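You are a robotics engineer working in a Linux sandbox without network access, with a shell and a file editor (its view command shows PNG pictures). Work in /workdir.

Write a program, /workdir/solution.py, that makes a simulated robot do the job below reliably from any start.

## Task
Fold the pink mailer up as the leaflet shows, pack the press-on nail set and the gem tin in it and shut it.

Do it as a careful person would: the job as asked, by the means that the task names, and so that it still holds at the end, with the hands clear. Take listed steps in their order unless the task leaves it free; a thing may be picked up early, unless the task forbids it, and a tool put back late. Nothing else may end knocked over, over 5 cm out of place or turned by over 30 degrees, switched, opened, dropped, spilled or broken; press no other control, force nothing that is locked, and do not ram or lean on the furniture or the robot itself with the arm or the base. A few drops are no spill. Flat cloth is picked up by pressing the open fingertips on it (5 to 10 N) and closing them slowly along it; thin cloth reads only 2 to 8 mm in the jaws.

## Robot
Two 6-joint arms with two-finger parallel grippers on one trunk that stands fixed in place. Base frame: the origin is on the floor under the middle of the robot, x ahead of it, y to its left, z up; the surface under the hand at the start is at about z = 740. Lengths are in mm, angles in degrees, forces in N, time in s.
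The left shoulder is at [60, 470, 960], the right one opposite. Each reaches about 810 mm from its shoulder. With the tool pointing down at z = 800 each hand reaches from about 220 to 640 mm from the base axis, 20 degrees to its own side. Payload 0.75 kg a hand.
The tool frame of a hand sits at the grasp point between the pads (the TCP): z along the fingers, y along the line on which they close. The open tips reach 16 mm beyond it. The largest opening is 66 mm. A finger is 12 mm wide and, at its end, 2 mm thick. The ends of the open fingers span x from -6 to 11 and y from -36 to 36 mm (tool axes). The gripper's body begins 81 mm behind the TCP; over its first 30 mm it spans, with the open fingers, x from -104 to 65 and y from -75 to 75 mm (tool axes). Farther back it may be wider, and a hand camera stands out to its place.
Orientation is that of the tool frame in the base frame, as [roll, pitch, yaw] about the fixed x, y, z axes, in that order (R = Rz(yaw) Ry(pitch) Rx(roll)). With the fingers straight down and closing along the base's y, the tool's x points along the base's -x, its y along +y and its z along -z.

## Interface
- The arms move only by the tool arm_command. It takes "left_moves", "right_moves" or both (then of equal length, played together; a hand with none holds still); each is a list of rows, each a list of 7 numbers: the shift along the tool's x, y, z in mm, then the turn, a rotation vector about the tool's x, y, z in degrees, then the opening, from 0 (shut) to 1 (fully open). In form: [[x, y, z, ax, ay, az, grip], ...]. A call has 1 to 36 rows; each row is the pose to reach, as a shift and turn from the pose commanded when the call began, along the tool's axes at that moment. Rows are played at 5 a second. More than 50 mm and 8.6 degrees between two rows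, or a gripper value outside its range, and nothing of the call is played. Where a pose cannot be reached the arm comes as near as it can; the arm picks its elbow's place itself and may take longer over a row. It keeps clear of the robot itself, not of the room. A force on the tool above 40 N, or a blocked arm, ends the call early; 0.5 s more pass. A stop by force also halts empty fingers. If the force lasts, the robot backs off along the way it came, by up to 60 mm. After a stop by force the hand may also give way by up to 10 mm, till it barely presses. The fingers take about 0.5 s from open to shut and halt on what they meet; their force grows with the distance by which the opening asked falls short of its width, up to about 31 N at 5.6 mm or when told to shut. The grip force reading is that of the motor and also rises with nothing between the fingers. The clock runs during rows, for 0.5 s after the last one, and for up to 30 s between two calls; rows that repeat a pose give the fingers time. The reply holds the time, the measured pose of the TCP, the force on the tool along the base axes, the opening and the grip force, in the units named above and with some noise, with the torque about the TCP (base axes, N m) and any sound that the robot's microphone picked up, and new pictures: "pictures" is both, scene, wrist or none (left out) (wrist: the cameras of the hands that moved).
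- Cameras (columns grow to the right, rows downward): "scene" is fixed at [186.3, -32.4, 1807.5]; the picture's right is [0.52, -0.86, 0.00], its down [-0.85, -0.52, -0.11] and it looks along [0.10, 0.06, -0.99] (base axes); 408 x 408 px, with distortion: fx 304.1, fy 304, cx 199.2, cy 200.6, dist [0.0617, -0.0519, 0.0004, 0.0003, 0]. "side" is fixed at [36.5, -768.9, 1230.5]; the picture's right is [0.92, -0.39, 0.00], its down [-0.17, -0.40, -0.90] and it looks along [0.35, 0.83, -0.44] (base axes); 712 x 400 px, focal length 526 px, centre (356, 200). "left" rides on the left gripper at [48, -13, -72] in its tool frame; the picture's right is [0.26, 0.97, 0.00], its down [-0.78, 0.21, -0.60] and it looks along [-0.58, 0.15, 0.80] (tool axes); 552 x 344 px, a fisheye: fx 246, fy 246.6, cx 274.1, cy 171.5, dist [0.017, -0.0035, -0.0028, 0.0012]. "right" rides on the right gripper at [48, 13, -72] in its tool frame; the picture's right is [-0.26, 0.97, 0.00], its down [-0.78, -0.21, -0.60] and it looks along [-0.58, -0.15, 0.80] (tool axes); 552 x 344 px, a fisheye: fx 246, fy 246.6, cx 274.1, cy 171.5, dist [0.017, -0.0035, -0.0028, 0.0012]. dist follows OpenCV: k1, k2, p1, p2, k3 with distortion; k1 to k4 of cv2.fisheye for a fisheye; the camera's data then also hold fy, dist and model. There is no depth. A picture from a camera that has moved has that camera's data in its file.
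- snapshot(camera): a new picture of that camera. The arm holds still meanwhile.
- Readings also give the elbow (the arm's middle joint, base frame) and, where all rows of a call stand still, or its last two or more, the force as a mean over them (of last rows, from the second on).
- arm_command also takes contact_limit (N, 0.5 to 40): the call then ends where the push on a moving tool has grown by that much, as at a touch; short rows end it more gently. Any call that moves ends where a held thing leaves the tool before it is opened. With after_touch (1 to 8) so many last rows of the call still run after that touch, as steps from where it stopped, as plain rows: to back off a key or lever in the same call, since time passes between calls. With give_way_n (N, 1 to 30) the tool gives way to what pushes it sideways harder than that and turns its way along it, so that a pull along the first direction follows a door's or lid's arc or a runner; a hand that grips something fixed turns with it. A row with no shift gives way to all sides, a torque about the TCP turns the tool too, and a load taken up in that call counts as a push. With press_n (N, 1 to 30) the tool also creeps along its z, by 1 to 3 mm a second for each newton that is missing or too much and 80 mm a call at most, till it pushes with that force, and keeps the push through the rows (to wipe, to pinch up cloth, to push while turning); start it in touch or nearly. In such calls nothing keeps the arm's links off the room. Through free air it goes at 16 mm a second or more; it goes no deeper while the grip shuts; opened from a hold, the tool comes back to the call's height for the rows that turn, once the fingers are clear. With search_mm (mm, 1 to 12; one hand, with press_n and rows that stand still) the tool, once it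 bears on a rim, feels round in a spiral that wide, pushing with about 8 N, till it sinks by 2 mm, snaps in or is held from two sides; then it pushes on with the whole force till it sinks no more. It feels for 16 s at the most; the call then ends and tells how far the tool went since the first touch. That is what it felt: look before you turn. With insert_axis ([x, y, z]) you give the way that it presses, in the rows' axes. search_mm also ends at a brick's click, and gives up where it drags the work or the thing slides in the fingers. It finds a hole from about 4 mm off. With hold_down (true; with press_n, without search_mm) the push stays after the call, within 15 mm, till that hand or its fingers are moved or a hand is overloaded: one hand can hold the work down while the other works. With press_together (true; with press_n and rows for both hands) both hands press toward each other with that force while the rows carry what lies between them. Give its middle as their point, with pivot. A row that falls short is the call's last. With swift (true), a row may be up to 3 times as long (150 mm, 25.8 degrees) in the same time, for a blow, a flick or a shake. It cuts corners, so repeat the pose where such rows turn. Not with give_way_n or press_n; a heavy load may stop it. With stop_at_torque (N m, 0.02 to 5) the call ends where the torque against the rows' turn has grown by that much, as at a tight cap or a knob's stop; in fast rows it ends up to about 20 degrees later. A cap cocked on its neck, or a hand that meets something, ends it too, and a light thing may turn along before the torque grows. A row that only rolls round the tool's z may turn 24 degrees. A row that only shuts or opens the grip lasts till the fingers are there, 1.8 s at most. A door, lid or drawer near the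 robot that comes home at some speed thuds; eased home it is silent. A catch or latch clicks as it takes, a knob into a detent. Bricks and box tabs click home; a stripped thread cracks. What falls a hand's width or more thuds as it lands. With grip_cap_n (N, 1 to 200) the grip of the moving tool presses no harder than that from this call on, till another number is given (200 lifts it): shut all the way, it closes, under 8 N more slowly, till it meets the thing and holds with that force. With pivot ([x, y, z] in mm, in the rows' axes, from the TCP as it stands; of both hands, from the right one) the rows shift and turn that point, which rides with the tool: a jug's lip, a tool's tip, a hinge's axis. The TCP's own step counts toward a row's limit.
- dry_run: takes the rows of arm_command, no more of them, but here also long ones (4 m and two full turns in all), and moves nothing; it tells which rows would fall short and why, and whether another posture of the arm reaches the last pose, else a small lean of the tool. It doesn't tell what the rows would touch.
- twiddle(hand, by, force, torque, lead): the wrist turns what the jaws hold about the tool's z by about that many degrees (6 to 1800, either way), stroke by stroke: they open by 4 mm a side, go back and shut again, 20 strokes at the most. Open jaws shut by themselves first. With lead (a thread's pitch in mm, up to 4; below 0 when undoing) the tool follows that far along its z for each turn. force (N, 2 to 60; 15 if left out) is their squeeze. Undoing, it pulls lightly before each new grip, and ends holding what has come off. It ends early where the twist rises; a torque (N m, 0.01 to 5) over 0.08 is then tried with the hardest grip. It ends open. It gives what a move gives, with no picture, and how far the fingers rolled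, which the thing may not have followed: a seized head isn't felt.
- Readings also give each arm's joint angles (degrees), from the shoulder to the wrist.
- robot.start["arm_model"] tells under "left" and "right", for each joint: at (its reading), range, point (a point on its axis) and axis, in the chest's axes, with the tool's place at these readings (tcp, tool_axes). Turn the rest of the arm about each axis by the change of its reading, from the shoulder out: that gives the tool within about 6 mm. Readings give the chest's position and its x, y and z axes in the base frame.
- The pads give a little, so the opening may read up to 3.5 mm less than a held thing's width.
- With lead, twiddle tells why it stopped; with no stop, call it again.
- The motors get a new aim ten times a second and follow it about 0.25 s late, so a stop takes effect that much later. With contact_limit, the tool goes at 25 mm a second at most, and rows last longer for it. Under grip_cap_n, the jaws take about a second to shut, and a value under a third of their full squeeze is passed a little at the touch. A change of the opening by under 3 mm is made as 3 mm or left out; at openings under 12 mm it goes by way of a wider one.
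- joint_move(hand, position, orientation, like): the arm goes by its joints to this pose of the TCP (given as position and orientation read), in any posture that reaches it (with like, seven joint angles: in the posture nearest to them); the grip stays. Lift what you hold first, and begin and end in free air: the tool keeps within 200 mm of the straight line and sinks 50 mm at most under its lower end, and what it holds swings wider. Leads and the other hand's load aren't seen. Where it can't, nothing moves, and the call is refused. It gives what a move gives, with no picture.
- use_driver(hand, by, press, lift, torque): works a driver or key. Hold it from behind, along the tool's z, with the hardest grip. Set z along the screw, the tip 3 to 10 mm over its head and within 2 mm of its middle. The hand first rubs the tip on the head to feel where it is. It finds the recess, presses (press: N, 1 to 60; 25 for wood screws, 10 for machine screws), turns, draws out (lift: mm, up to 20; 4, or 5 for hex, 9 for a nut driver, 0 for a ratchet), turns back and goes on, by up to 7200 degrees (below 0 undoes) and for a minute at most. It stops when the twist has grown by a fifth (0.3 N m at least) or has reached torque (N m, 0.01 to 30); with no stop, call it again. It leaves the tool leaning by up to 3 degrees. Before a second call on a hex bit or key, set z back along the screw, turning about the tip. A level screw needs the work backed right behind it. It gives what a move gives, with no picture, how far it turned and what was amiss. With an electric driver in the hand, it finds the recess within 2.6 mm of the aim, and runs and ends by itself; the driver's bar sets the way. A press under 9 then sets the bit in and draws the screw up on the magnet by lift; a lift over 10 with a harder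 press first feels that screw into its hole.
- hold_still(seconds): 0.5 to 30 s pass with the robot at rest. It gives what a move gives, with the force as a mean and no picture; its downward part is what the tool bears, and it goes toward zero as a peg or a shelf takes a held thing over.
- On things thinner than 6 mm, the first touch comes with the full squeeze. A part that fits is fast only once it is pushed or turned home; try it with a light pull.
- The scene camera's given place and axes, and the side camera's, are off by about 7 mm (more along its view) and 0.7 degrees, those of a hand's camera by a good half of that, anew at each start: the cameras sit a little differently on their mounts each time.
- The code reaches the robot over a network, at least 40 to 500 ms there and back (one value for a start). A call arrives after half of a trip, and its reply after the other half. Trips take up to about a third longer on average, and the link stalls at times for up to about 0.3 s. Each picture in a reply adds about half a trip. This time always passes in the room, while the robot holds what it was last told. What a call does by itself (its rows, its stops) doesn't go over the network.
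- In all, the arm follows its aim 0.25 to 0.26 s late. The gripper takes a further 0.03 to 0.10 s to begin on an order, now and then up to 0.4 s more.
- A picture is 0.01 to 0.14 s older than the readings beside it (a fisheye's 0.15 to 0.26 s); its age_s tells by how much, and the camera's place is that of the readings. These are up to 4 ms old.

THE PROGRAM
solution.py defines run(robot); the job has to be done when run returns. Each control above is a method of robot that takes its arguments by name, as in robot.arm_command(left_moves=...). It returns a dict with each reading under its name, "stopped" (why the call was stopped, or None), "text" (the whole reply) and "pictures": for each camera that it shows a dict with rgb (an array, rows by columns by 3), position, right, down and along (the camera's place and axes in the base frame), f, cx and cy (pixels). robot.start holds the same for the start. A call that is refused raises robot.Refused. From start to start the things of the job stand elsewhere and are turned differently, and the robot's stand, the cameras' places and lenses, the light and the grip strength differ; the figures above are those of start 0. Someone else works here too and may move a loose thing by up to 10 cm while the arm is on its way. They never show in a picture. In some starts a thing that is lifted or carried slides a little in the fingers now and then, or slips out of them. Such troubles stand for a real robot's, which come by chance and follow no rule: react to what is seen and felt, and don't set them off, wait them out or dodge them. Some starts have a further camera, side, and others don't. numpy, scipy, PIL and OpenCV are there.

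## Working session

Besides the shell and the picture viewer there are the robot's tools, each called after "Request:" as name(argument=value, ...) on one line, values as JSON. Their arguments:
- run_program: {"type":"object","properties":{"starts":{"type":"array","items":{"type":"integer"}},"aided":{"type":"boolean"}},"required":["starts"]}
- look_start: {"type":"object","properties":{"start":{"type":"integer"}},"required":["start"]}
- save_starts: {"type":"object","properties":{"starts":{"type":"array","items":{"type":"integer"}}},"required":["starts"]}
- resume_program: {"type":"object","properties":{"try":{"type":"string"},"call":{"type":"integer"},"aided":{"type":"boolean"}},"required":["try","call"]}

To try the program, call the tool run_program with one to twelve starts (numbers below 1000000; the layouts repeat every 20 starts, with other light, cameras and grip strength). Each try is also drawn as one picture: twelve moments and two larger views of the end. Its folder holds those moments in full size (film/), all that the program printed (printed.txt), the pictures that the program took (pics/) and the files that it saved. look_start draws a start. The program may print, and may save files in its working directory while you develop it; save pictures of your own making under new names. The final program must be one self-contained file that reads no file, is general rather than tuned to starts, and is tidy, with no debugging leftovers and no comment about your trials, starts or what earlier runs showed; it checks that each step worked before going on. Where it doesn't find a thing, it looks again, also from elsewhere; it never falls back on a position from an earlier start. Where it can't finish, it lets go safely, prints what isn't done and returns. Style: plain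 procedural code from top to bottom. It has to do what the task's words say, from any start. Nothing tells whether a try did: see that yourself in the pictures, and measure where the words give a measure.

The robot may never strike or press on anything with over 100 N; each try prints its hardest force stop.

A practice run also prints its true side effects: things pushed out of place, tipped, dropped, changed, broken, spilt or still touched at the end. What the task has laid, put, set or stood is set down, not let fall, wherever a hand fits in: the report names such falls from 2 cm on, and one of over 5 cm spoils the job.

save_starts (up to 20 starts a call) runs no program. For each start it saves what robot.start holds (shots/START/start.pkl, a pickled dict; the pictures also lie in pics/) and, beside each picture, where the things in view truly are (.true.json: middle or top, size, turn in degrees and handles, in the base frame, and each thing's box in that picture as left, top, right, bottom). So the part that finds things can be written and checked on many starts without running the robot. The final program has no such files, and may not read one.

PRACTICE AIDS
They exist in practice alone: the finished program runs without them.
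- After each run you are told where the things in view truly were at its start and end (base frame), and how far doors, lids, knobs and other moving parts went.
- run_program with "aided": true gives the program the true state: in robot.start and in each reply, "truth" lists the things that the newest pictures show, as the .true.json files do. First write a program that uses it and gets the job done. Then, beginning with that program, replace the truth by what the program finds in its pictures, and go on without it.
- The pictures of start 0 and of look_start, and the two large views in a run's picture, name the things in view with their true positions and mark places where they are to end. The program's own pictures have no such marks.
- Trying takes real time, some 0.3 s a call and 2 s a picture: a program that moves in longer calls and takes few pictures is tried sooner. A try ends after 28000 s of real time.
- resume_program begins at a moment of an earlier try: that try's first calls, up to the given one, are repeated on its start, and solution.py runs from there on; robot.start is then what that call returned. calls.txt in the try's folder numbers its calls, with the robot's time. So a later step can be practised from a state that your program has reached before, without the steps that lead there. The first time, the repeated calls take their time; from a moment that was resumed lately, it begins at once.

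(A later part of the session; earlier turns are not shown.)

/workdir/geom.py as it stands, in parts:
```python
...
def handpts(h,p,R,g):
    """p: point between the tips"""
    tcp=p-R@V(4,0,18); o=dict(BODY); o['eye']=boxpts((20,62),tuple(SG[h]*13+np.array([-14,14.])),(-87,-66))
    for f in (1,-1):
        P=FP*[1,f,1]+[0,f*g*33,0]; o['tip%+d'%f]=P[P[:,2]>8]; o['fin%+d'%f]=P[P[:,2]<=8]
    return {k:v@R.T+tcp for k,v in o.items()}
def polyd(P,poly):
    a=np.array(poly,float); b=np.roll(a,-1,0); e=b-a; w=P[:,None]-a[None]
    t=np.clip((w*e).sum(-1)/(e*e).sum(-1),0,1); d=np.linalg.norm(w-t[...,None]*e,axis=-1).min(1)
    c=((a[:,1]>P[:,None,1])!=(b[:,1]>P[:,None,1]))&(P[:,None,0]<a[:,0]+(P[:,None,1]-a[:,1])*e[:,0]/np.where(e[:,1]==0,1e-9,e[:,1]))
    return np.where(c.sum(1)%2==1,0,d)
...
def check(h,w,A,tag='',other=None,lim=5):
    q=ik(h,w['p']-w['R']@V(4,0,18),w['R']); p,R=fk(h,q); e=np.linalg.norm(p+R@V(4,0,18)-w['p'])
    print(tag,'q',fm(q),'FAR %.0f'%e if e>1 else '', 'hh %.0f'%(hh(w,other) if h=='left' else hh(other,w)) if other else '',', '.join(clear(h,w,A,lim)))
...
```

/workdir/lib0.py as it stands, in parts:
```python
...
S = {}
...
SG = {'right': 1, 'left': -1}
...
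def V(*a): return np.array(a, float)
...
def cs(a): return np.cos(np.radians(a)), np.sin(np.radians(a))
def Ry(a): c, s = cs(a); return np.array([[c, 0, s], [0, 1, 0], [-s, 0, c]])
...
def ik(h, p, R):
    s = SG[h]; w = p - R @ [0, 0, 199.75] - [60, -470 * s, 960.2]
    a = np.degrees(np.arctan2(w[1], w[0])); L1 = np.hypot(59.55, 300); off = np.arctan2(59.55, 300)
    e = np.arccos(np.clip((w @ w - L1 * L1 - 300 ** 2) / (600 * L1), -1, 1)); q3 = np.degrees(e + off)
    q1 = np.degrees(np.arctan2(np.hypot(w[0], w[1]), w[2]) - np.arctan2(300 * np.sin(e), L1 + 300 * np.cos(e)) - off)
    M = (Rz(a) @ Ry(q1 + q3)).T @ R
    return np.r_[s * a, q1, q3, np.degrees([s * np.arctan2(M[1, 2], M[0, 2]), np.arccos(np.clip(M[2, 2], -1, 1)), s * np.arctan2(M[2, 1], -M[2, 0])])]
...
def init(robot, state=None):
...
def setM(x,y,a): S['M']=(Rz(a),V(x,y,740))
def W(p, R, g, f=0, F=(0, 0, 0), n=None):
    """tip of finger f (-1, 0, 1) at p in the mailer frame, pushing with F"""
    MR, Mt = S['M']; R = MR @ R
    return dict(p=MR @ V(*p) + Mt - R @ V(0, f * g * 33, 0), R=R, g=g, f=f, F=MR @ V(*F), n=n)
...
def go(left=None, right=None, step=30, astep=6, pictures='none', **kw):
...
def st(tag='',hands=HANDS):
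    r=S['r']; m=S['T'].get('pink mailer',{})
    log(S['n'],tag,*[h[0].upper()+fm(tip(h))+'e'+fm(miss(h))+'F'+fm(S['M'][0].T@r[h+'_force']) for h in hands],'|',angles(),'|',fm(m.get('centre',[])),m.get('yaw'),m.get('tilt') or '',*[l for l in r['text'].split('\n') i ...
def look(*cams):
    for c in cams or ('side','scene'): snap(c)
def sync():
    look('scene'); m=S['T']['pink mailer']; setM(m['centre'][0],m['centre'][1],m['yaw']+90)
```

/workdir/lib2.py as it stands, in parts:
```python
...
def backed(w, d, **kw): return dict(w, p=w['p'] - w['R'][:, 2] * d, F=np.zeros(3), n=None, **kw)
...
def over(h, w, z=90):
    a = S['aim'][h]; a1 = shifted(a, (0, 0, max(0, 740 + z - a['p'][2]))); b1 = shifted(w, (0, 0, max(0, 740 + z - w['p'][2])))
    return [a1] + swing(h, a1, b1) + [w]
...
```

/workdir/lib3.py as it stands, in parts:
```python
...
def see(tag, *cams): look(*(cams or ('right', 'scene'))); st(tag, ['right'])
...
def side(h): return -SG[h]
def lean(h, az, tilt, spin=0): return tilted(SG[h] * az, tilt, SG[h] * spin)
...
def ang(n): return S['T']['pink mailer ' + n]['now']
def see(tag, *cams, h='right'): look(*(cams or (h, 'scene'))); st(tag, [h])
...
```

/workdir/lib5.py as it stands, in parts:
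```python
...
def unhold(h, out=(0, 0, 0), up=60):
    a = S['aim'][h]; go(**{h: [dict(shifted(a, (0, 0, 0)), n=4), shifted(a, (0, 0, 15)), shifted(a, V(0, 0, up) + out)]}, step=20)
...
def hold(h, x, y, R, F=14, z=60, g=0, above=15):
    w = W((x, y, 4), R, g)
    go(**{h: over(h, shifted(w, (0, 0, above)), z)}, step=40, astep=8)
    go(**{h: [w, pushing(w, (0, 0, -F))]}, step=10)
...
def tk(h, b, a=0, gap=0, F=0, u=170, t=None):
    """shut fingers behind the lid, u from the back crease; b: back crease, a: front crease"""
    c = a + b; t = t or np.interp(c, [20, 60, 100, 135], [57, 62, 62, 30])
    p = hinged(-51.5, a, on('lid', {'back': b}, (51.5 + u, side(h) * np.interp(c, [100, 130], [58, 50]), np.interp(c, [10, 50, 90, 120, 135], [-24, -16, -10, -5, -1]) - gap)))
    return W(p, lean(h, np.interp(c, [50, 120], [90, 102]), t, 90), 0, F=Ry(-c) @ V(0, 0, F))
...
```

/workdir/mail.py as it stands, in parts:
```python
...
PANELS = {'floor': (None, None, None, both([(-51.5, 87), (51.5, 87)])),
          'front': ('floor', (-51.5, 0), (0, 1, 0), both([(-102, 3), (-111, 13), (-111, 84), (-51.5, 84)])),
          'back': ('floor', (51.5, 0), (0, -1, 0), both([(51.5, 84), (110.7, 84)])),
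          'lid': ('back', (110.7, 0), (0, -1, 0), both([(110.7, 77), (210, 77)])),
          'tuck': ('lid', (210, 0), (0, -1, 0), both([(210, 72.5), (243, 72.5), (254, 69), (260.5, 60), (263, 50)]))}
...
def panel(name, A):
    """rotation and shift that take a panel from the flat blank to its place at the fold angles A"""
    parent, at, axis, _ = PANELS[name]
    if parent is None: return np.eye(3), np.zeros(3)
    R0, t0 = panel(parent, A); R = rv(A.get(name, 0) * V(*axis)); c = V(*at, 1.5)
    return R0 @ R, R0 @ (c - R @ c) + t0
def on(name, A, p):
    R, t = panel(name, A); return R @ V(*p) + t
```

```bash
cd /workdir && cat >> geom.py <<'EOF'
def dist_to(h,w,A,n):
    MR,Mt=S['M']; H=handpts(h,w['p'],w['R'],w['g']); P=np.vstack([v for k,v in H.items() if k[:3] in('tip','fin')])
    R,t=panel(n,A); L=((P-Mt)@MR-t)@R-[0,0,1.5]; d=np.hypot(polyd(L[:,:2],PANELS[n][3]),np.maximum(abs(L[:,2])-1.5,0)); i=d.argmin(); return d[i],L[i]
def touch(h,fn,A,n,lo=-20,hi=45):
    """largest gap at which the fingers touch panel n"""
    for g in np.arange(hi,lo,-1.):
        d,L=dist_to(h,fn(g),A,n)
        if d<1.2: return g,L
    return None,None
EOF
cat > p1.py <<'EOF'
from geom import *
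for f in '2345': exec(open('lib%s.py'%f).read())
setM(390,-10,-3)
H=W((-22,138,3),lean('left',90,42,0),0)
def ear(h, wall, a, e, gap=0, F=1.1):
    s = side(h); k = 1 if wall == 'back' else -1; name = (wall[0] + 'ear', s); A = {wall: a, name: e}
    if k > 0: R = lean(h, np.interp(e, [0, 50, 110, 165], [97, 90, 80, 70]), np.interp(e, [110, 165], [61, 55]), 90); r=np.interp(e,[0,60],[28,36]); u=np.interp(e,[0,60],[26,30])
    else: R = lean(h, np.interp(e, [0, 60], [95, 88]), 22, 90); r=np.interp(e,[-40,0,60,120],[32,27,33,40]); u=26
    return W(on(name, A, (k * (51.5 + u), s * (85 + r), -gap)), R, 0, F=panel(name, A)[0][:, 2] * F)
for wall in ('back','front'):
  for e in (-35,-15,0,30,60,90,120,145,165):
    A={'back':88,'front':88,('fear',-1):-35}; n=(wall[0]+'ear',-1)
    if wall=='front': A['bear',-1]=88
    A[n]=e
    g,L=touch('right',lambda g: ear('right',wall,88,e,g),A,n)
    check('right',ear('right',wall,88,e,g+1),A,'%s%d gap %d u%.0f r%.0f'%(wall,e,g,abs(L[0])-51.5,abs(L[1])-85),H,lim=9)
EOF
python p1.py | sed 's/\(tip\|fin\)[+-]1\/[bf]earR [0-9],\? \?//g' | cut -c1-200
```

```text
back-35 gap 31 u40 r47 q (22 52 87 82 57 -125)  hh 248 
back-15 gap 18 u43 r47 q (21 49 94 84 57 -129)  hh 258 
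back0 gap 11 u37 r47 q (21 47 98 85 57 -132)  hh 260 
back30 gap 5 u32 r32 q (23 43 107 94 54 -143)  hh 257 
back60 gap 5 u34 r38 q (26 40 114 104 51 -152)  hh 247 
back90 gap 3 u34 r40 q (31 39 116 115 48 -161)  hh 227 
back120 gap 4 u35 r34 q (35 39 116 125 43 -168)  hh 209 rail/wingR 8, 
back145 gap 5 u35 r36 q (38 38 114 130 36 -171)  hh 198 rail/wingR 0, 
back165 gap 4 u35 r38 q (40 38 112 132 31 -173)  hh 192 rail/fearR 8, rail/wingR 0, tip-1/back 9, fin-1/back 7, fin-1/wingR 8
front-35 gap 26 u45 r40 q (51 26 115 34 26 -65)  hh 180 
front-15 gap 20 u43 r44 q (49 26 115 35 27 -68)  hh 191 
front0 gap 17 u55 r25 q (47 26 115 35 27 -70)  hh 195 
front30 gap 15 u51 r31 q (45 26 114 34 28 -71)  hh 203 
front60 gap 11 u44 r39 q (43 28 110 31 28 -70)  hh 197 rail/wingR 9, 
front90 gap 7 u55 r24 q (44 31 104 29 31 -66)  hh 179 rail/wingR 0, 
front120 gap 11 u48 r34 q (45 34 100 27 33 -63)  hh 162 rail/lid 2, rail/wingR 0, 
front145 gap 12 u45 r40 q (47 35 97 25 33 -60)  hh 146 rail/lid 0, rail/wingR 0, 
front165 gap 12 u52 r29 q (49 35 97 24 32 -57)  hh 136 rail/lid 6, rail/wingR 6, fin+1/front 3, 
```

```bash
cd /workdir && cat >> geom.py <<'EOF'
def panel_d(Q,A,n):
    R,t=panel(n,A); L=(Q-t)@R-[0,0,1.5]; poly=np.array(PANELS[n][3]); lo,hi=poly.min(0)-25,poly.max(0)+25
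    m=(abs(L[:,2])<25)&(L[:,:2]>lo).all(1)&(L[:,:2]<hi).all(1)
    return np.hypot(polyd(L[m,:2],poly),np.maximum(abs(L[m,2])-1.5,0)).min() if m.any() else 25.
def score(h,w,A,skip,names=None):
    """least clearance (mm) and joint margin"""
    MR,Mt=S['M']; H=handpts(h,w['p'],w['R'],w['g']); body=np.vstack([v for k,v in H.items() if k[:3] not in('tip','fin')]); fin=np.vstack([v for k,v in H.items() if k[:3] in('tip','fin')])
    q=ik(h,w['p']-w['R']@V(4,0,18),w['R']); jm=min(q[4]-5,175-abs(q[5]),175-abs(q[3]),(72-q[1])*2,(q[2]-25),110-q[4])
    if jm<8: return -1,jm,'joint',q
    P=np.vstack([body,fin]); d={'table':body[:,2].min()-740,'stand':np.hypot(np.maximum(P[:,0]-184,0),np.maximum(P[:,2]-833,0)).min()-12}
    B=(body-Mt)@MR; Al=(P-Mt)@MR
    for n in names or PANELS: d[n]=panel_d(B if n in skip else Al,A,n)
    k=min(d,key=d.get); return d[k],jm,k,q
EOF
cat > p1.py <<'EOF'
from geom import *
for f in '2345': exec(open('lib%s.py'%f).read())
import itertools
setM(390,0,0); h='right'
names=['front','back','lid','tuck',('wing',-1),('fear',-1),('bear',-1)]
def ear(wall, e, R, gap, r, u=28):
    k = 1 if wall == 'back' else -1; name = (wall[0] + 'ear', -1); A = {wall: 88, name: e}
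    return W(on(name, A, (k * (51.5 + u), -(85 + r), -gap)), R, 0)
for wall,e,gap,r in (('back',-35,28,28),('back',0,10,28),('back',45,6,34),('back',90,6,38),('back',130,5,38),('back',165,4,38),('front',-35,22,30),('front',0,14,28),('front',45,10,34),('front',90,8,38),('front',130,9,38),('front',165,10,38)):
    A={'back':88,'front':88,('fear',-1):-35}; n=(wall[0]+'ear',-1)
    if wall=='front': A['bear',-1]=88
    A[n]=e; res=[]
    for sp in (90,135,180,0):
        best=[]
        for az,t in itertools.product(range(15,121,15),(20,30,40,48,56)):
            d,jm,k,q=score(h,ear(wall,e,lean(h,az,t,sp),gap,r),A,[n]+([wall] if e>150 else []),names)
            if d>=10 and jm>=12: best.append((az,t))
        res.append('%d:'%sp+' '.join('%d/%s'%(az,'-'.join(str(x) for x in sorted({min(t for a,t in best if a==az),max(t for a,t in best if a==az)}))) for az in sorted({a for a,t in best})))
    print(wall,e); print('   '+'\n   '.join(res))
EOF
time python p1.py
```

```text
back -35
   90:90/56 105/56 120/56
   135:105/48-56 120/40-56
   180:105/56
   0:90/56 120/48
back 0
   90:75/56 90/48-56 105/56 120/48-56
   135:60/56 75/56 105/48-56 120/48-56
   180:60/48 90/56 105/56
   0:60/56 75/56 90/56 105/48 120/48
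back 45
   90:75/48 90/48-56 105/48-56 120/56
   135:15/40-48 30/48-56 60/48-56 75/56 105/48-56
   180:15/30-48 30/48 60/48 75/40-56 90/56 105/56
   0:15/30 60/48-56 75/48-56 90/56 105/56
back 90
   90:15/30 60/56 90/56
   135:30/30 60/48-56 75/56
   180:15/20 30/30 60/48-56 75/40-56 90/40-56
   0:15/30-40 30/30 60/48-56 75/40-56
back 130
   90:15/30
   135:
   180:15/30 30/30 60/48-56 75/56 90/56
   0:15/40 75/56
back 165
   90:
   135:
   180:15/40
   0:
front -35
   90:60/20 75/20-40 90/20-56 105/20-56 120/20-56
   135:60/20 75/20-40 90/20-56 105/20-40 120/20-56
   180:90/20 105/20-56 120/20-56
   0:15/20 30/20 45/20 60/20 75/20-56 90/20-56 105/20-48 120/48
front 0
   90:15/20 30/20 45/20 60/20 75/20-40 90/20-56 105/20-56 120/20-56
   135:30/20 45/20 60/20 75/20-56 90/20-56 105/20-40 120/20-56
   180:75/20 90/20-56 105/20-56 120/20-56
   0:15/20-40 30/20 45/20-48 60/20 75/20-56 90/20-56 105/30-48 120/40-48
front 45
   90:15/20-48 30/20-56 45/20 60/20-56 75/20-40 90/20-56 105/40-56 120/48-56
   135:15/30 30/20 45/20 60/20-56 75/20-56 90/20-56 105/20-40
   180:15/20 30/20 45/20 60/20 75/20-56 90/20-56 105/20-56 120/20-56
   0:15/20-48 30/20 45/20 60/20-56 75/20-56 90/30-56 105/30-56 120/30-40
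front 90
   90:45/20 60/56 75/48 90/56 105/56
   135:45/20 60/20-56 75/20-56
   180:60/20-56 75/20-56 90/20-56 105/48-56
   0:30/20 45/20 60/48-56 75/40-56 90/40-56 105/48
front 130
   90:
   135:
   180:90/20
   0:75/56
front 165
   90:15/20-48 30/20-56 45/20-56 60/20 75/20-48
   135:15/20-30 30/20-30 45/20 60/20 75/20-56 90/20-40 105/20
   180:15/20 30/20 45/20 60/20 75/20-56 90/20-56 105/20-56 120/20
   0:15/20-48 30/20-40 45/48-56 60/48
real	0m3.449s
user	0m3.537s
sys	0m0.068s
```

```bash
cd /workdir && cat >> lib5.py <<'EOF'
def ear(h, wall, a, e, gap=0, F=1.1):
    s = side(h); k = 1 if wall == 'back' else -1; name = (wall[0] + 'ear', s); A = {wall: a, name: e}; E = [-40, -15, 0, 30, 60, 90, 120, 165]
    if k > 0: R = lean(h, np.interp(e, [0, 60, 165], [100, 86, 72]), 57, 180); r = np.interp(e, [0, 60], [26, 36]); d = np.interp(e, E, [34, 21, 14, 7, 5, 4, 4, 4]); u = 30
    else: R = lean(h, np.interp(e, [0, 60], [95, 90]), 21, 180); r = np.interp(e, [-40, 0, 60, 120], [32, 27, 33, 38]); d = np.interp(e, E, [22, 18, 16, 15, 13, 9, 8, 10]); u = 28
    return W(on(name, A, (k * (51.5 + u), s * (85 + r), -d - gap)), R, 0, F=panel(name, A)[0][:, 2] * F)
EOF
cat > p1.py <<'EOF'
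from geom import *
for f in '2345': exec(open('lib%s.py'%f).read())
setM(390,0,0)
H=W((-22,138,3),lean('left',90,42,0),0)
for wall in ('back','front'):
  for e in (-40,-15,0,30,60,90,120,145,165):
    A={'back':88,'front':88,('fear',-1):-35}; n=(wall[0]+'ear',-1)
    if wall=='front': A['bear',-1]=88
    A[n]=e
    g,L=touch('right',lambda g: ear('right',wall,88,e,g),A,n,-30,20)
    check('right',ear('right',wall,88,e,g+1),A,'%s%d gap %d u%.0f r%.0f'%(wall,e,g,abs(L[0])-51.5,abs(L[1])-85),H,lim=9)
EOF
python p1.py | sed 's/\(tip\|fin\)[+-]1\/[bf]earR [0-9],\? \?//g' | cut -c1-200
```

```text
back-40 gap 12 u39 r48 q (25 56 74 71 59 160)  hh 240 
back-15 gap 1 u41 r49 q (23 51 85 73 59 153)  hh 257 
back0 gap -1 u38 r48 q (23 48 90 75 58 150)  hh 259 
back30 gap 0 u44 r41 q (24 43 103 86 52 135)  hh 258 
back60 gap 0 u33 r39 q (28 40 111 100 46 121)  hh 247 
back90 gap -1 u33 r41 q (32 39 113 109 43 114)  hh 227 
back120 gap 0 u34 r33 q (36 39 113 117 39 108)  hh 209 rail/innerR 9, 
back145 gap 1 u34 r35 q (38 40 111 122 37 104)  hh 198 rail/innerR 8, 
back165 gap 1 u28 r32 q (39 41 109 126 35 101)  hh 192 rail/innerR 7, eye/wingR 6, fin+1/back 8, 
front-40 gap 3 u47 r40 q (52 27 113 31 28 -155)  hh 195 
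front-15 gap -1 u43 r44 q (48 27 113 32 29 -159)  hh 209 
front0 gap -2 u54 r23 q (47 27 112 32 30 -160)  hh 212 
front30 gap -2 u51 r33 q (44 28 111 31 31 -161)  hh 219 
front60 gap -4 u45 r40 q (43 30 107 29 32 -160)  hh 212 
front90 gap -5 u29 r36 q (44 33 100 27 35 -156)  hh 192 
front120 gap 3 u52 r27 q (45 35 97 26 36 -154)  hh 178 eye/wingR 8, 
front145 gap 4 u49 r33 q (47 36 95 24 36 -151)  hh 163 
front165 gap 6 u57 r23 q (48 36 94 24 36 -149)  hh 154 fin+1/front 3, fin-1/front 6, 
```

```bash
cd /workdir && sed -i 's/\[34, 21, 14, 7, 5, 4, 4, 4\]/[46, 22, 13, 7, 5, 3, 4, 5]/; s/\[22, 18, 16, 15, 13, 9, 8, 10\]/[25, 17, 14, 13, 9, 6, 11, 14]/' lib5.py && cat >> lib5.py <<'EOF'
def fold_ear(h, wall, top=165):
    a = ang(wall + ' wall'); e0 = max(-40, ang('%s %s ear' % (h, wall))); w = ear(h, wall, a, e0, 8, 0)
    go(**{h: over(h, backed(w, 45), 90)}, step=40, astep=8); go(**{h: [w]}, step=15); last = e0
    for e in (30, 110, top):
        go(**{h: [ear(h, wall, a, b) for b in np.linspace(last, e, 8)[1:]]}); see('%s ear %d' % (wall, e), 'scene', h=h); last = e
    look('side', h)
    go(**{h: [ear(h, wall, a, b, F=0) for b in range(top - 10, 70, -15)]}); go(**{h: [backed(S['aim'][h], 60)]}); see('left', 'scene', h=h)
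def flap_hold(h): hold(h, -22, side(h) * 136, lean(h, 90, 42, 0), F=22, z=100); sync(); st('hold')
EOF
cat > e31.py <<'EOF'
def main(robot):
    init(robot,(36,109)); h='right'
    unhold('left',(0,0,40)); flap_hold('left')
    go(right=[tk(h,a,F=1) for a in np.linspace(ang('back wall'),110,10)],step=20); see('b110')
    go(right=[tk(h,b,F=160/u,u=u) for b,u in ((120,160),(128,120),(134,85),(138,68))],step=15); see('b138',h,'scene')
    for b,F in ((146,9),(153,12),(160,13)):
        w=tk(h,b,F=F,u=64); go(right=[dict(w,F=w['F']+V(-2,0,0))],step=6); see('b%d'%b)
    look('side'); go(right=[tk(h,b,u=u) for b,u in ((150,64),(138,68),(128,120),(118,160),(100,170),(75,170))],step=25); go(right=[backed(S['aim'][h],100)]); see('rest',h,'scene','side')
    fold_ear(h,'back'); fold_ear(h,'front')
EOF
./mk e31.py
```

```text
(no output)
```

Request:
resume_program(try="036_start18", call=109, aided=true)

```text
start 18: the program ran to its end; ended at 333 s after 53 calls; force stops 0; side effects: order box left side is still touched; picture: runs/037_start18/film.png
truly, at the start (base frame, mm): pink mailer middle [347.0, 48.0, 741.0], turned -82.0 degrees; press-on nail set middle [299.0, -318.0, 748.0], turned -120.0 degrees; pink mailer inside top [351.0, 49.0, 743.0], turned -82.0 degrees; gem tin middle [313.0, 308.0, 748.0], turned -62.0 degrees; pink mailer right inner wall middle [373.0, -133.0, 741.0], turned to -0.0 degrees (shut 90.0, open 0.0); pink mailer right wall top middle [369.0, -101.0, 741.0], turned to -0.0 degrees (shut 90.0, open 0.0); pink mailer right outer wall middle [364.0, -69.0, 741.0], turned to -0.0 degrees (shut 90.0, open 0.0); pink mailer right front ear middle [284.0, -70.0, 741.0], turned to -0.0 degrees (shut 90.0, open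 0.0); pink mailer right back ear middle [441.0, -47.0, 741.0], turned to 0.0 degrees (shut 90.0, open 0.0); pink mailer left wall top middle [325.0, 197.0, 741.0], turned to -0.0 degrees (shut 90.0, open 0.0); pink mailer left inner wall middle [321.0, 229.0, 741.0], turned to -0.0 degrees (shut 90.0, open 0.0); pink mailer left outer wall middle [330.0, 165.0, 741.0], turned to -0.0 degrees (shut 90.0, open 0.0); pink mailer left back ear middle [410.0, 166.0, 741.0], turned to 0.0 degrees (shut 90.0, open 0.0); pink mailer right lid wing middle [520.0, -26.0, 741.0], turned to 0.0 degrees (shut 90.0, open 0.0); pink mailer left front ear middle [253.0, 143.0, 741.0], turned to -0.0 degrees (shut 90.0, open 0.0); pink mailer left lid wing middle [492.0, 169.0, 741.0], turned to 0.0 degrees (shut 90.0, open 0.0)
truly, at the end (base frame, mm): pink mailer middle [412.0, 1.0, 742.0], turned -87.0 degrees; press-on nail set middle [299.0, -318.0, 748.0], turned -120.0 degrees; pink mailer inside top [416.0, 1.0, 743.0], turned -87.0 degrees; gem tin middle [313.0, 308.0, 748.0], turned -62.0 degrees; pink mailer left wall top middle [404.0, 152.0, 741.0], turned to 0.5 degrees (shut 90.0, open 0.0); pink mailer left outer wall middle [406.0, 119.0, 741.0], turned to -0.0 degrees (shut 90.0, open 0.0); pink mailer left inner wall middle [402.0, 184.0, 742.0], turned to 0.0 degrees (shut 90.0, open 0.0); pink mailer left front ear middle [342.0, 100.0, 770.0], turned to -38.8 degrees (shut 90.0, open 0.0); pink mailer right front ear middle [369.0, -109.0, 769.0], turned to 4.7 degrees (shut 90.0, open 0.0); pink mailer left back ear middle [474.0, 109.0, 767.0], turned to -32.1 degrees (shut 90.0, open 0.0); pink mailer right outer wall middle [418.0, -117.0, 742.0], turned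 to -0.0 degrees (shut 90.0, open 0.0); pink mailer right wall top middle [420.0, -150.0, 742.0], turned to 1.2 degrees (shut 90.0, open 0.0); pink mailer left lid wing middle [477.0, 103.0, 849.0], turned to 0.0 degrees (shut 90.0, open 0.0); pink mailer right back ear middle [450.0, -82.0, 773.0], turned to 88.9 degrees (shut 90.0, open 0.0); pink mailer right inner wall middle [421.0, -181.0, 743.0], turned to 1.3 degrees (shut 90.0, open 0.0); pink mailer right lid wing middle [488.0, -94.0, 849.0], turned to 0.0 degrees (shut 90.0, open 0.0)
truly, parts that move: pink mailer right inner wall turns from 90 (shut) to 0 (open) degrees: -0 at the start, -0 to 1.3 on the way, 1.3 at the end; pink mailer right wall top turns from 90 (shut) to 0 (open) degrees: -0 at the start, -0 to 2.1 on the way, 1.2 at the end; pink mailer right outer wall turns from 90 (shut) to 0 (open) degrees: -0 at the start, -4.6 to 0.1 on the way, -0 at the end; pink mailer right front ear turns from 90 (shut) to 0 (open) degrees: -0 at the start, -76.2 to 21.8 on the way, 4.7 at the end; pink mailer right back ear turns from 90 (shut) to 0 (open) degrees: 0 at the start, -58.4 to 161.1 on the way, 88.9 at the end; pink mailer left wall top turns from 90 (shut) to 0 (open) degrees: -0 at the start, -0 to 0.5 on the way, 0.5 at the end; pink mailer left inner wall turns from 90 (shut) to 0 (open) degrees: -0 at the start, -0 to -0 on the way, 0 at the end; pink mailer left outer wall turns from 90 (shut) to 0 (open) degrees: -0 at the start, -0 to 1.4 on the way, -0 at the end
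```

```bash
cd /workdir && cat runs/037*/log.txt | grep -v WARN | cut -c1-190
```

```text
113 hold L(-16 135 4)e(4 -0 0)F(-1 2 22) R(196 -66 94)e(3 -4 -2)F(-6 -3 1) | fw=90 bw=44 l=3 lfe=-39 rfe=-39 | (388 -4 742) -96.0 
116 b110 R(4 -59 160)e(3 -4 -4)F(8 6 -4) | fw=90 bw=104 l=8 lfe=-39 rfe=-39 | (388 -4 743) -96.0 1
119 b138 R(4 -49 51)e(1 1 2)F(-5 -6 7) | fw=90 bw=138 l=6 lfe=-39 lbe=-4 rfe=-39 rbe=-4 | (388 -4 741) -96.0 
122 b146 R(2 -49 45)e(2 1 6)F(7 -0 16) | fw=90 bw=145 l=8 lfe=-39 lbe=-18 rfe=-39 rbe=-18 | (388 -4 741) -96.0 
125 b153 R(-1 -49 40)e(3 1 7)F(9 0 24) | fw=89 bw=150 lfe=-39 lbe=-31 rfe=-39 rbe=-31 | (388 -4 741) -96.0 
128 b160 R(-4 -50 36)e(4 0 10)F(5 -4 27) | fw=80 bw=156 l=-7 lfe=-39 lbe=-51 rfe=-39 rbe=-51 | (388 -4 741) -96.0 
134 rest R(117 -150 205)e(1 -4 -4)F(9 5 -3) | fw=80 bw=93 lfe=-39 lbe=-32 rfe=-39 rbe=-32 | (388 -4 742) -96.0 
139 back ear 30 R(43 -117 29)e(1 -1 -2)F(7 2 -6) | fw=80 bw=93 lfe=-39 lbe=-32 rfe=-39 rbe=24 | (388 -4 742) -96.0 
141 back ear 110 R(18 -80 31)e(4 -2 1)F(-4 -4 1) | fw=80 bw=86 lfe=-39 lbe=-32 rfe=-39 rbe=104 | (388 -4 742) -96.0 
143 back ear 165 R(39 -54 31)e(5 -2 -0)F(-4 -7 5) | fw=80 bw=78 lfe=-39 lbe=-32 rfe=-39 rbe=161 | (388 -4 742) -96.0 
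148 left R(12 -147 62)e(3 -1 -1)F(4 4 -7) | fw=80 bw=78 lfe=-39 lbe=-32 rfe=-39 rbe=89 | (388 -4 742) -96.0 
153 front ear 30 R(-51 -119 30)e(3 -1 0)F(-3 -2 -4) | fw=98 bw=78 lfe=-39 lbe=-32 rfe=7 rbe=89 | (388 -4 742) -96.0 
155 front ear 110 R(-22 -86 33)e(-4 -3 -3)F(-9 -14 7) | fw=106 bw=78 lfe=-39 lbe=-32 row=-5 rwt=2 rfe=22 rbe=89 | (406 -1 743) -89.0 1
157 front ear 165 R(-33 -54 31)e(-1 -2 -2)F(-3 -8 3) | fw=93 bw=80 lfe=-39 lbe=-32 rfe=5 rbe=89 | (412 1 742) -87.0 
162 left R(-21 -123 89)e(4 -2 -2)F(5 6 -4) | fw=93 bw=80 lfe=-39 lbe=-32 rfe=5 rbe=89 | (412 1 742) -87.0 
```

```bash
cd /workdir && cat >> lib5.py <<'EOF'
def ear(h, wall, a, e, gap=0, F=1.1):
    s = side(h); k = 1 if wall == 'back' else -1; name = (wall[0] + 'ear', s); A = {wall: a, name: e}; E = [-40, -15, 0, 30, 60, 90, 120, 165]
    r = np.interp(e, [0, 60], [26, 37])
    if k > 0: R = lean(h, np.interp(e, [0, 60, 165], [100, 86, 72]), 57, 180); d = np.interp(e, E, [46, 22, 13, 7, 5, 3, 4, 5])
    else: R = lean(h, np.interp(e, [0, 60, 120, 165], [98, 96, 96, 104]), 55, 180); d = np.interp(e, E, [50, 30, 21, 10, 6, 4, 4, 5]); r = np.interp(e, [-40, 0, 60], [34, 28, 37])
    return W(on(name, A, (k * (51.5 + 28), s * (85 + r), -d - gap)), R, 0, F=panel(name, A)[0][:, 2] * F)
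EOF
cat > p1.py <<'EOF'
from geom import *
for f in '2345': exec(open('lib%s.py'%f).read())
setM(390,0,0)
H=W((-22,138,3),lean('left',90,42,0),0)
for wall in ('front','back'):
  for e in (-40,-25,-15,0,30,60,90,120,145,165):
    A={'back':88,'front':85,('bear',-1):-32}; n=(wall[0]+'ear',-1)
    if wall=='back': A['fear',-1]=88
    A[n]=e
    g,L=touch('right',lambda g: ear('right',wall,A[wall],e,g),A,n,-30,30)
    check('right',ear('right',wall,A[wall],e,g+1),A,'%s%d gap %d u%.0f r%.0f'%(wall,e,g,abs(L[0])-51.5,abs(L[1])-85),H,lim=9)
EOF
python p1.py | sed 's/\(tip\|fin\)[+-]1\/[bf]earR [0-1],\? \?//g' | cut -c1-200
```

```text
front-40 gap -10 u42 r47 q (41 35 126 108 46 121)  hh 230 d405/stand 1, fin+1/fearR 2, fin-1/fearR 4
front-25 gap -10 u38 r48 q (37 35 126 104 48 122)  hh 243 d405/stand 15, fin+1/fearR 2, fin-1/fearR 3
front-15 gap -6 u42 r48 q (35 35 125 102 48 122)  hh 247 
front0 gap -4 u44 r43 q (33 35 124 99 49 124)  hh 250 fin+1/fearR 2, tip-1/fearR 8, fin-1/fearR 2
front30 gap -2 u42 r44 q (30 36 120 94 49 127)  hh 253 tip+1/fearR 5, fin+1/fearR 5, tip-1/fearR 2, 
front60 gap 0 u30 r40 q (30 37 115 92 49 130)  hh 245 tip+1/fearR 4, tip-1/fearR 2, fin-1/fearR 5
front90 gap -1 u30 r42 q (32 39 111 91 48 134)  hh 225 tip+1/fearR 4, fin-1/fearR 8
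front120 gap 1 u32 r34 q (34 40 109 92 46 136)  hh 208 tip+1/fearR 4, tip-1/fearR 2, fin-1/fearR 7
front145 gap 1 u32 r36 q (35 41 106 88 48 143)  hh 194 tip+1/fearR 3, fin+1/fearR 6, tip-1/fearR 2, fin-1/fearR 4
front165 gap 0 u29 r26 q (36 42 104 85 49 147)  hh 185 tip+1/front 7, fin+1/front 2, tip-1/front 9, tip-1/fearR 2, fin-1/front 2, fin-1/fearR 2
back-40 gap 0 u37 r48 q (25 56 74 71 59 160)  hh 240 
back-25 gap -3 u38 r48 q (23 52 82 73 59 155)  hh 253 fin-1/bearR 5
back-15 gap 0 u39 r49 q (23 51 85 73 59 152)  hh 257 fin+1/bearR 2, fin-1/bearR 3
back0 gap 1 u43 r47 q (23 49 90 75 58 149)  hh 259 tip+1/bearR 6, fin+1/bearR 2, tip-1/bearR 7, fin-1/bearR 2
back30 gap 0 u42 r42 q (24 43 103 86 52 135)  hh 258 tip+1/bearR 4, fin+1/bearR 4, tip-1/bearR 2, 
back60 gap 0 u31 r40 q (28 40 112 100 46 120)  hh 247 tip+1/bearR 3, fin-1/bearR 5
back90 gap 0 u31 r42 q (32 39 113 110 43 113)  hh 226 rail/innerR 8, tip+1/bearR 4, fin-1/bearR 9
back120 gap 0 u32 r34 q (36 39 113 118 40 107)  hh 208 rail/innerR 7, tip+1/bearR 3, fin+1/fearR 4, fin-1/fearR 2, fin-1/bearR 8
back145 gap 1 u32 r36 q (38 40 111 123 37 103)  hh 197 rail/table 9, rail/innerR 6, tip+1/bearR 3, fin+1/bearR 8, tip-1/bearR 2, fin-1/bearR 7
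back165 gap 0 u26 r33 q (39 41 109 126 35 101)  hh 191 rail/table 8, rail/innerR 5, eye/wingR 6, tip+1/bearR 2, fin+1/back 9, fin+1/fearR 3, fin+1/bearR 4, tip-1/bearR 2, fin-1/fearR 3, fin-1/bearR 4
```

```bash
cd /workdir && sed -i 's/\[98, 96, 96, 104\]), 55, 180); d = np.interp(e, E, \[50, 30, 21, 10, 6, 4, 4, 5\])/[102, 96, 95, 106]), np.interp(e, [-40, 0], [48, 55]), 180); d = np.interp(e, E, [38, 23, 17, 8, 6, 3, 5, 5])/' lib5.py && sed -i "s/for wall in ('front','back'):/for wall in ('front',):/; s/('bear',-1):-32/('bear',-1):88/" p1.py && python p1.py | sed 's/\(tip\|fin\)[+-]1\/fearR [0-9],\? \?//g' | cut -c1-200
cat > e32.py <<'EOF'
def main(robot):
    init(robot,(37,148)); h='right'
    fold_ear(h,'front')
    unhold('left',(0,0,60)); flap_hold('right'); h='left'
    fold_ear(h,'back'); fold_ear(h,'front')
EOF
./mk e32.py
```

```text
front-40 gap 4 u41 r47 q (42 32 122 95 40 137)  hh 229 d405/stand 5, 
front-25 gap 2 u42 r49 q (38 33 123 95 44 133)  hh 242 
front-15 gap 2 u42 r47 q (35 34 123 94 47 132)  hh 247 
front0 gap 2 u40 r49 q (32 36 121 93 50 130)  hh 250 
front30 gap 1 u42 r44 q (30 36 119 91 50 130)  hh 253 
front60 gap 0 u30 r40 q (30 37 115 92 49 130)  hh 245 
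front90 gap 0 u30 r42 q (32 39 111 92 47 133)  hh 225 
front120 gap 0 u32 r34 q (34 39 110 94 46 134)  hh 208 
front145 gap 0 u32 r36 q (35 41 105 87 48 144)  hh 193 
front165 gap 0 u26 r33 q (36 42 103 83 51 150)  hh 185 tip+1/front 8, fin+1/front 3, tip-1/front 9, fin-1/front 3, 
```

Request:
resume_program(try="037_start18", call=148, aided=true)

```text
start 18: the program ran to its end; ended at 382 s after 44 calls; force stops 0; side effects: order box right side is still touched; picture: runs/038_start18/film.png
truly, at the start (base frame, mm): pink mailer middle [347.0, 48.0, 741.0], turned -82.0 degrees; press-on nail set middle [299.0, -318.0, 748.0], turned -120.0 degrees; pink mailer inside top [351.0, 49.0, 743.0], turned -82.0 degrees; gem tin middle [313.0, 308.0, 748.0], turned -62.0 degrees; pink mailer right inner wall middle [373.0, -133.0, 741.0], turned to -0.0 degrees (shut 90.0, open 0.0); pink mailer right wall top middle [369.0, -101.0, 741.0], turned to -0.0 degrees (shut 90.0, open 0.0); pink mailer right outer wall middle [364.0, -69.0, 741.0], turned to -0.0 degrees (shut 90.0, open 0.0); pink mailer right front ear middle [284.0, -70.0, 741.0], turned to -0.0 degrees (shut 90.0, open 0.0); pink mailer right back ear middle [441.0, -47.0, 741.0], turned to 0.0 degrees (shut 90.0, open 0.0); pink mailer left wall top middle [325.0, 197.0, 741.0], turned to -0.0 degrees (shut 90.0, open 0.0); pink mailer left inner wall middle [321.0, 229.0, 741.0], turned to -0.0 degrees (shut 90.0, open 0.0); pink mailer left outer wall middle [330.0, 165.0, 741.0], turned to -0.0 degrees (shut 90.0, open 0.0); pink mailer left back ear middle [410.0, 166.0, 741.0], turned to 0.0 degrees (shut 90.0, open 0.0); pink mailer right lid wing middle [520.0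, -26.0, 741.0], turned to 0.0 degrees (shut 90.0, open 0.0); pink mailer left front ear middle [253.0, 143.0, 741.0], turned to -0.0 degrees (shut 90.0, open 0.0); pink mailer left lid wing middle [492.0, 169.0, 741.0], turned to 0.0 degrees (shut 90.0, open 0.0)
truly, at the end (base frame, mm): pink mailer middle [388.0, -4.0, 742.0], turned -96.0 degrees; press-on nail set middle [299.0, -318.0, 748.0], turned -120.0 degrees; pink mailer inside top [392.0, -4.0, 743.0], turned -96.0 degrees; gem tin middle [313.0, 308.0, 748.0], turned -62.0 degrees; pink mailer right wall top middle [373.0, -154.0, 741.0], turned to 0.6 degrees (shut 90.0, open 0.0); pink mailer right outer wall middle [376.0, -121.0, 741.0], turned to -0.1 degrees (shut 90.0, open 0.0); pink mailer right inner wall middle [369.0, -185.0, 742.0], turned to 0.1 degrees (shut 90.0, open 0.0); pink mailer right front ear middle [342.0, -85.0, 775.0], turned to 88.8 degrees (shut 90.0, open 0.0); pink mailer left wall top middle [404.0, 146.0, 742.0], turned to 0.5 degrees (shut 90.0, open 0.0); pink mailer left inner wall middle [407.0, 178.0, 742.0], turned to -0.0 degrees (shut 90.0, open 0.0); pink mailer right back ear middle [420.0, -93.0, 776.0], turned to 88.9 degrees (shut 90.0, open 0.0); pink mailer left front ear middle [360.0, 84.0, 775.0], turned to 90.7 degrees (shut 90.0, open 0.0); pink mailer left outer wall middle [401.0, 114.0, 742.0], turned to -0.0 degrees (shut 90.0, open 0.0); pink mailer left back ear middle [438.0, 78.0, 776.0], turned to 86.4 degrees (shut 90.0, open 0.0); pink mailer left lid wing middle [491.0, 85.0, 843.0], turned to -0.5 degrees (shut 90.0, open 0.0); pink mailer right lid wing middle [470.0, -111.0, 843.0], turned to 0.0 degrees (shut 90.0, open 0.0)
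truly, parts that move: pink mailer right inner wall turns from 90 (shut) to 0 (open) degrees: -0 at the start, -0 to 0.1 on the way, 0.1 at the end; pink mailer right wall top turns from 90 (shut) to 0 (open) degrees: -0 at the start, -0 to 0.6 on the way, 0.6 at the end; pink mailer right outer wall turns from 90 (shut) to 0 (open) degrees: -0 at the start, -0.4 to 1 on the way, -0.1 at the end; pink mailer right front ear turns from 90 (shut) to 0 (open) degrees: -0 at the start, -38.8 to 160 on the way, 88.8 at the end; pink mailer right back ear turns from 90 (shut) to 0 (open) degrees: 0 at the start, -58.4 to 161.1 on the way, 88.9 at the end; pink mailer left wall top turns from 90 (shut) to 0 (open) degrees: -0 at the start, -0 to 0.5 on the way, 0.5 at the end; pink mailer left inner wall turns from 90 (shut) to 0 (open) degrees: -0 at the start, -0 to -0 on the way, -0 at the end; pink mailer left outer wall turns from 90 (shut) to 0 (open) degrees: -0 at the start, -0 to 1.4 on the way, -0 at the end
```

```bash
cd /workdir && cat runs/038*/log.txt | grep -v WARN | cut -c1-190
```

```text
152 front ear 30 R(-45 -118 31)e(4 -1 1)F(-3 -3 -0) | fw=92 bw=78 lfe=-39 lbe=-32 rfe=24 rbe=89 | (388 -4 742) -96.0 
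154 front ear 110 R(-16 -80 36)e(4 -2 0)F(-4 -6 5) | fw=86 bw=78 lfe=-39 lbe=-32 rfe=104 rbe=89 | (388 -4 742) -96.0 
156 front ear 165 R(-38 -53 32)e(3 -2 1)F(-3 -5 3) | fw=80 bw=78 lfe=-39 lbe=-32 rfe=160 rbe=89 | (388 -4 742) -96.0 
161 left R(-13 -149 72)e(3 -3 2)F(4 4 -7) | fw=80 bw=78 lfe=-39 lbe=-32 rfe=89 rbe=89 | (388 -4 742) -96.0 
165 hold L(-19 135 128)e(0 -0 4)F(2 -1 -4) R(-18 -138 4)e(4 -2 0)F(-5 -5 26) | fw=80 bw=78 lfe=-39 lbe=-32 rfe=89 rbe=89 | (388 -4 742) -96.0 
170 back ear 30 L(45 114 28)e(-4 -2 -3)F(9 -1 -6) | fw=80 bw=68 l=-2 lfe=-39 lbe=26 rfe=89 rbe=89 | (388 -4 742) -96.0 
172 back ear 110 L(20 79 35)e(-1 2 -2)F(5 -1 -6) | fw=80 bw=84 l=-2 lfe=-39 lbe=101 rfe=89 rbe=89 | (388 -4 742) -96.0 
174 back ear 165 L(43 51 33)e(1 1 0)F(-6 5 5) | fw=80 bw=69 l=-2 lfe=-39 lbe=156 rfe=89 rbe=89 | (388 -4 742) -96.0 
179 left L(15 145 68)e(-1 -1 -1)F(6 -2 -7) | fw=80 bw=69 l=-2 lfe=-39 lbe=86 rfe=89 rbe=89 | (388 -4 742) -96.0 
183 front ear 30 L(-50 115 34)e(-1 -3 4)F(-6 0 3) | fw=91 bw=69 l=-2 lfe=17 lbe=86 rfe=89 rbe=89 | (388 -4 742) -96.0 
185 front ear 110 L(-19 78 37)e(1 0 2)F(-6 5 4) | fw=86 bw=69 l=-2 lfe=103 lbe=86 rfe=89 rbe=89 | (388 -4 742) -96.0 
187 front ear 165 L(-42 50 34)e(-1 -1 2)F(-7 4 4) | fw=74 bw=69 l=-2 lfe=163 lbe=86 rfe=89 rbe=89 | (388 -4 742) -96.0 
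192 left L(-18 144 70)e(-2 -2 0)F(6 -3 -6) | fw=74 bw=69 l=-2 lfe=91 lbe=86 rfe=89 rbe=89 | (388 -4 742) -96.0 
```

```bash
cd /workdir && cat >> lib5.py <<'EOF'
def hemR(h, t): return Ry(-15) @ lean(h, 90, t, 180)
def floor_hold(h, F=20): hold(h, -12, side(h) * 30, hemR(h, 20), F=F, z=110); sync(); st('hold')
def sflap(h, a, out=0, P=0, dz=0, U=0):
    """the outer pad on the free edge of the side flap"""
    s = side(h); c, n = cs(a); r = 123.7 + out
    return W((-24, s * (88.3 + r * c), 1 + r * n + dz), lean(h, 90, 9, 180), 1, SG[h], F=V(0, -s * c, -n) * P + V(0, -s * n, c) * U)
def raise_flap(h, a, F=1):
    """shut fingers behind the side flap, their flank on its free edge"""
    s = side(h); c, n = cs(a); t = np.interp(a, [20, 60, 90], [30, 24, 15]); L = np.interp(a, [15, 40], [14, 22]); R = hemR(h, t)
    m = V(0, s * cs(t)[0], -cs(t)[1])
    return W(V(-8, s * (88.3 + 124 * c), 124 * n) + V(0, -s * cs(t)[1], -cs(t)[0]) * L + m * (4 + 0.375 * L), R, 0, F=V(0, -s * n, c) * F)
def hem(h, b, r=40, gap=None, F=1.5):
    """the inner fingertip on the inner wall, folded by b in all"""
    s = side(h); A = {('outer', s): 91, ('top', s): min(b, 88), ('inner', s): b - min(b, 88)}
    p = on(('inner', s), A, (-8, s * (154.1 + r), -np.interp(b, [0, 40, 90, 130], [12, 6, 1, 0]))); t = np.interp(b, [0, 60, 110, 170], [15, 5, 5, 0])
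    gap = gap or (np.interp(b, [0, 60], [0, 50]) if b < 60 else min(66, 90 - s * p[1] + np.interp(b, [90, 130, 170], [10, 4, 0])))
    return W(p, hemR(h, t), gap / 66, -SG[h], F=panel(('inner', s), A)[0][:, 2] * F * (b < 130))
EOF
cat > p1.py <<'EOF'
from geom import *
for f in '2345': exec(open('lib%s.py'%f).read())
setM(390,0,0); h='left'
H=W((-12,-30,3),hemR('right',20),0)
A0={'back':90,'front':90,**{(k,s):89 for k in ('fear','bear') for s in (1,-1)}}
check('right',H,A0,'hold',lim=12)
for a in (0,20,42): check(h,sflap(h,a),{**A0,('outer',1):a},'lift%d'%a,H,lim=8)
for a in (15,30,60,90): check(h,raise_flap(h,a),{**A0,('outer',1):a},'raise%d'%a,H,lim=8)
for b in (0,20,40,60,90,110,130,150,170,179): w=hem(h,b); check(h,w,{**A0,('outer',1):91,('top',1):min(b,88),('inner',1):b-min(b,88)},'hem%d g%.0f'%(b,w['g']*66),H,lim=6)
check(h,tk(h,97),{**A0,'back':97},'tk',H)
EOF
python p1.py | cut -c1-220
```

```text
hold q (54 40 95 0 20 -128)   rail/front 7, rail/fearR 10, tip+1/floor 0, fin+1/floor 5, fin+1/front 0, fin+1/fearR 2, tip-1/floor 0, fin-1/floor 8, fin-1/front 0
lift0 q (40 30 110 12 35 -149)  hh 105 tip-1/innerL 0
lift20 q (41 25 108 10 42 -146)  hh 104 tip-1/innerL 0
lift42 q (44 23 102 9 50 -142)  hh 93 tip-1/innerL 0
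raise15 q (29 25 130 97 19 113)  hh 175 tip+1/innerL 3, fin+1/innerL 0
raise30 q (32 21 128 78 17 135)  hh 163 tip+1/innerL 7, fin+1/innerL 0
raise60 q (41 17 119 28 19 -167)  hh 127 tip+1/innerL 5, fin+1/innerL 0
raise90 q (50 22 103 -3 34 -129)  hh 75 tip+1/innerL 0, fin+1/innerL 0, tip-1/innerL 5, fin-1/innerL 8
hem0 g0 q (50 21 104 -3 35 -130)  hh 83 
hem20 g17 q (52 24 99 -7 39 -125)  hh 62 tip+1/innerL 5
hem40 g33 q (54 27 94 -10 44 -121)  hh 42 tip+1/innerL 3
hem60 g51 q (55 30 91 -13 47 -118)  hh 24 tip+1/innerL 1
hem90 g60 q (55 33 91 -14 44 -116)  hh 10 tip+1/innerL 0
hem110 g55 q (55 35 91 -14 42 -116)  hh 4 tip+1/innerL 0
hem130 g45 q (56 37 90 -16 43 -114)  hh 1 tip+1/innerL 0, tip-1/outerL 5, fin-1/outerL 6
hem150 g32 q (56 38 90 -17 43 -113)  hh 3 tip+1/innerL 0, fin+1/front 5, fin+1/innerL 4, tip-1/fearL 5, tip-1/outerL 3, fin-1/fearL 5, fin-1/outerL 3, fin-1/topL 6
hem170 g17 q (56 39 90 -18 44 -112)  hh 3 tip+1/innerL 0, fin+1/front 1, fin+1/innerL 1, tip-1/fearL 3, tip-1/outerL 1, fin-1/fearL 3, fin-1/outerL 1, fin-1/topL 3
hem179 g11 q (56 38 91 -18 44 -112)  hh 3 tip+1/fearL 5, tip+1/innerL 0, fin+1/front 0, fin+1/fearL 5, fin+1/topL 1, fin+1/innerL 0, tip-1/fearL 3, tip-1/outerL 1, fin-1/fearL 3, fin-1/outerL 1, fin-1/topL 3
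tk q (29 32 92 76 58 -106)  hh 94 tip-1/tuck 2, fin-1/tuck 1
```

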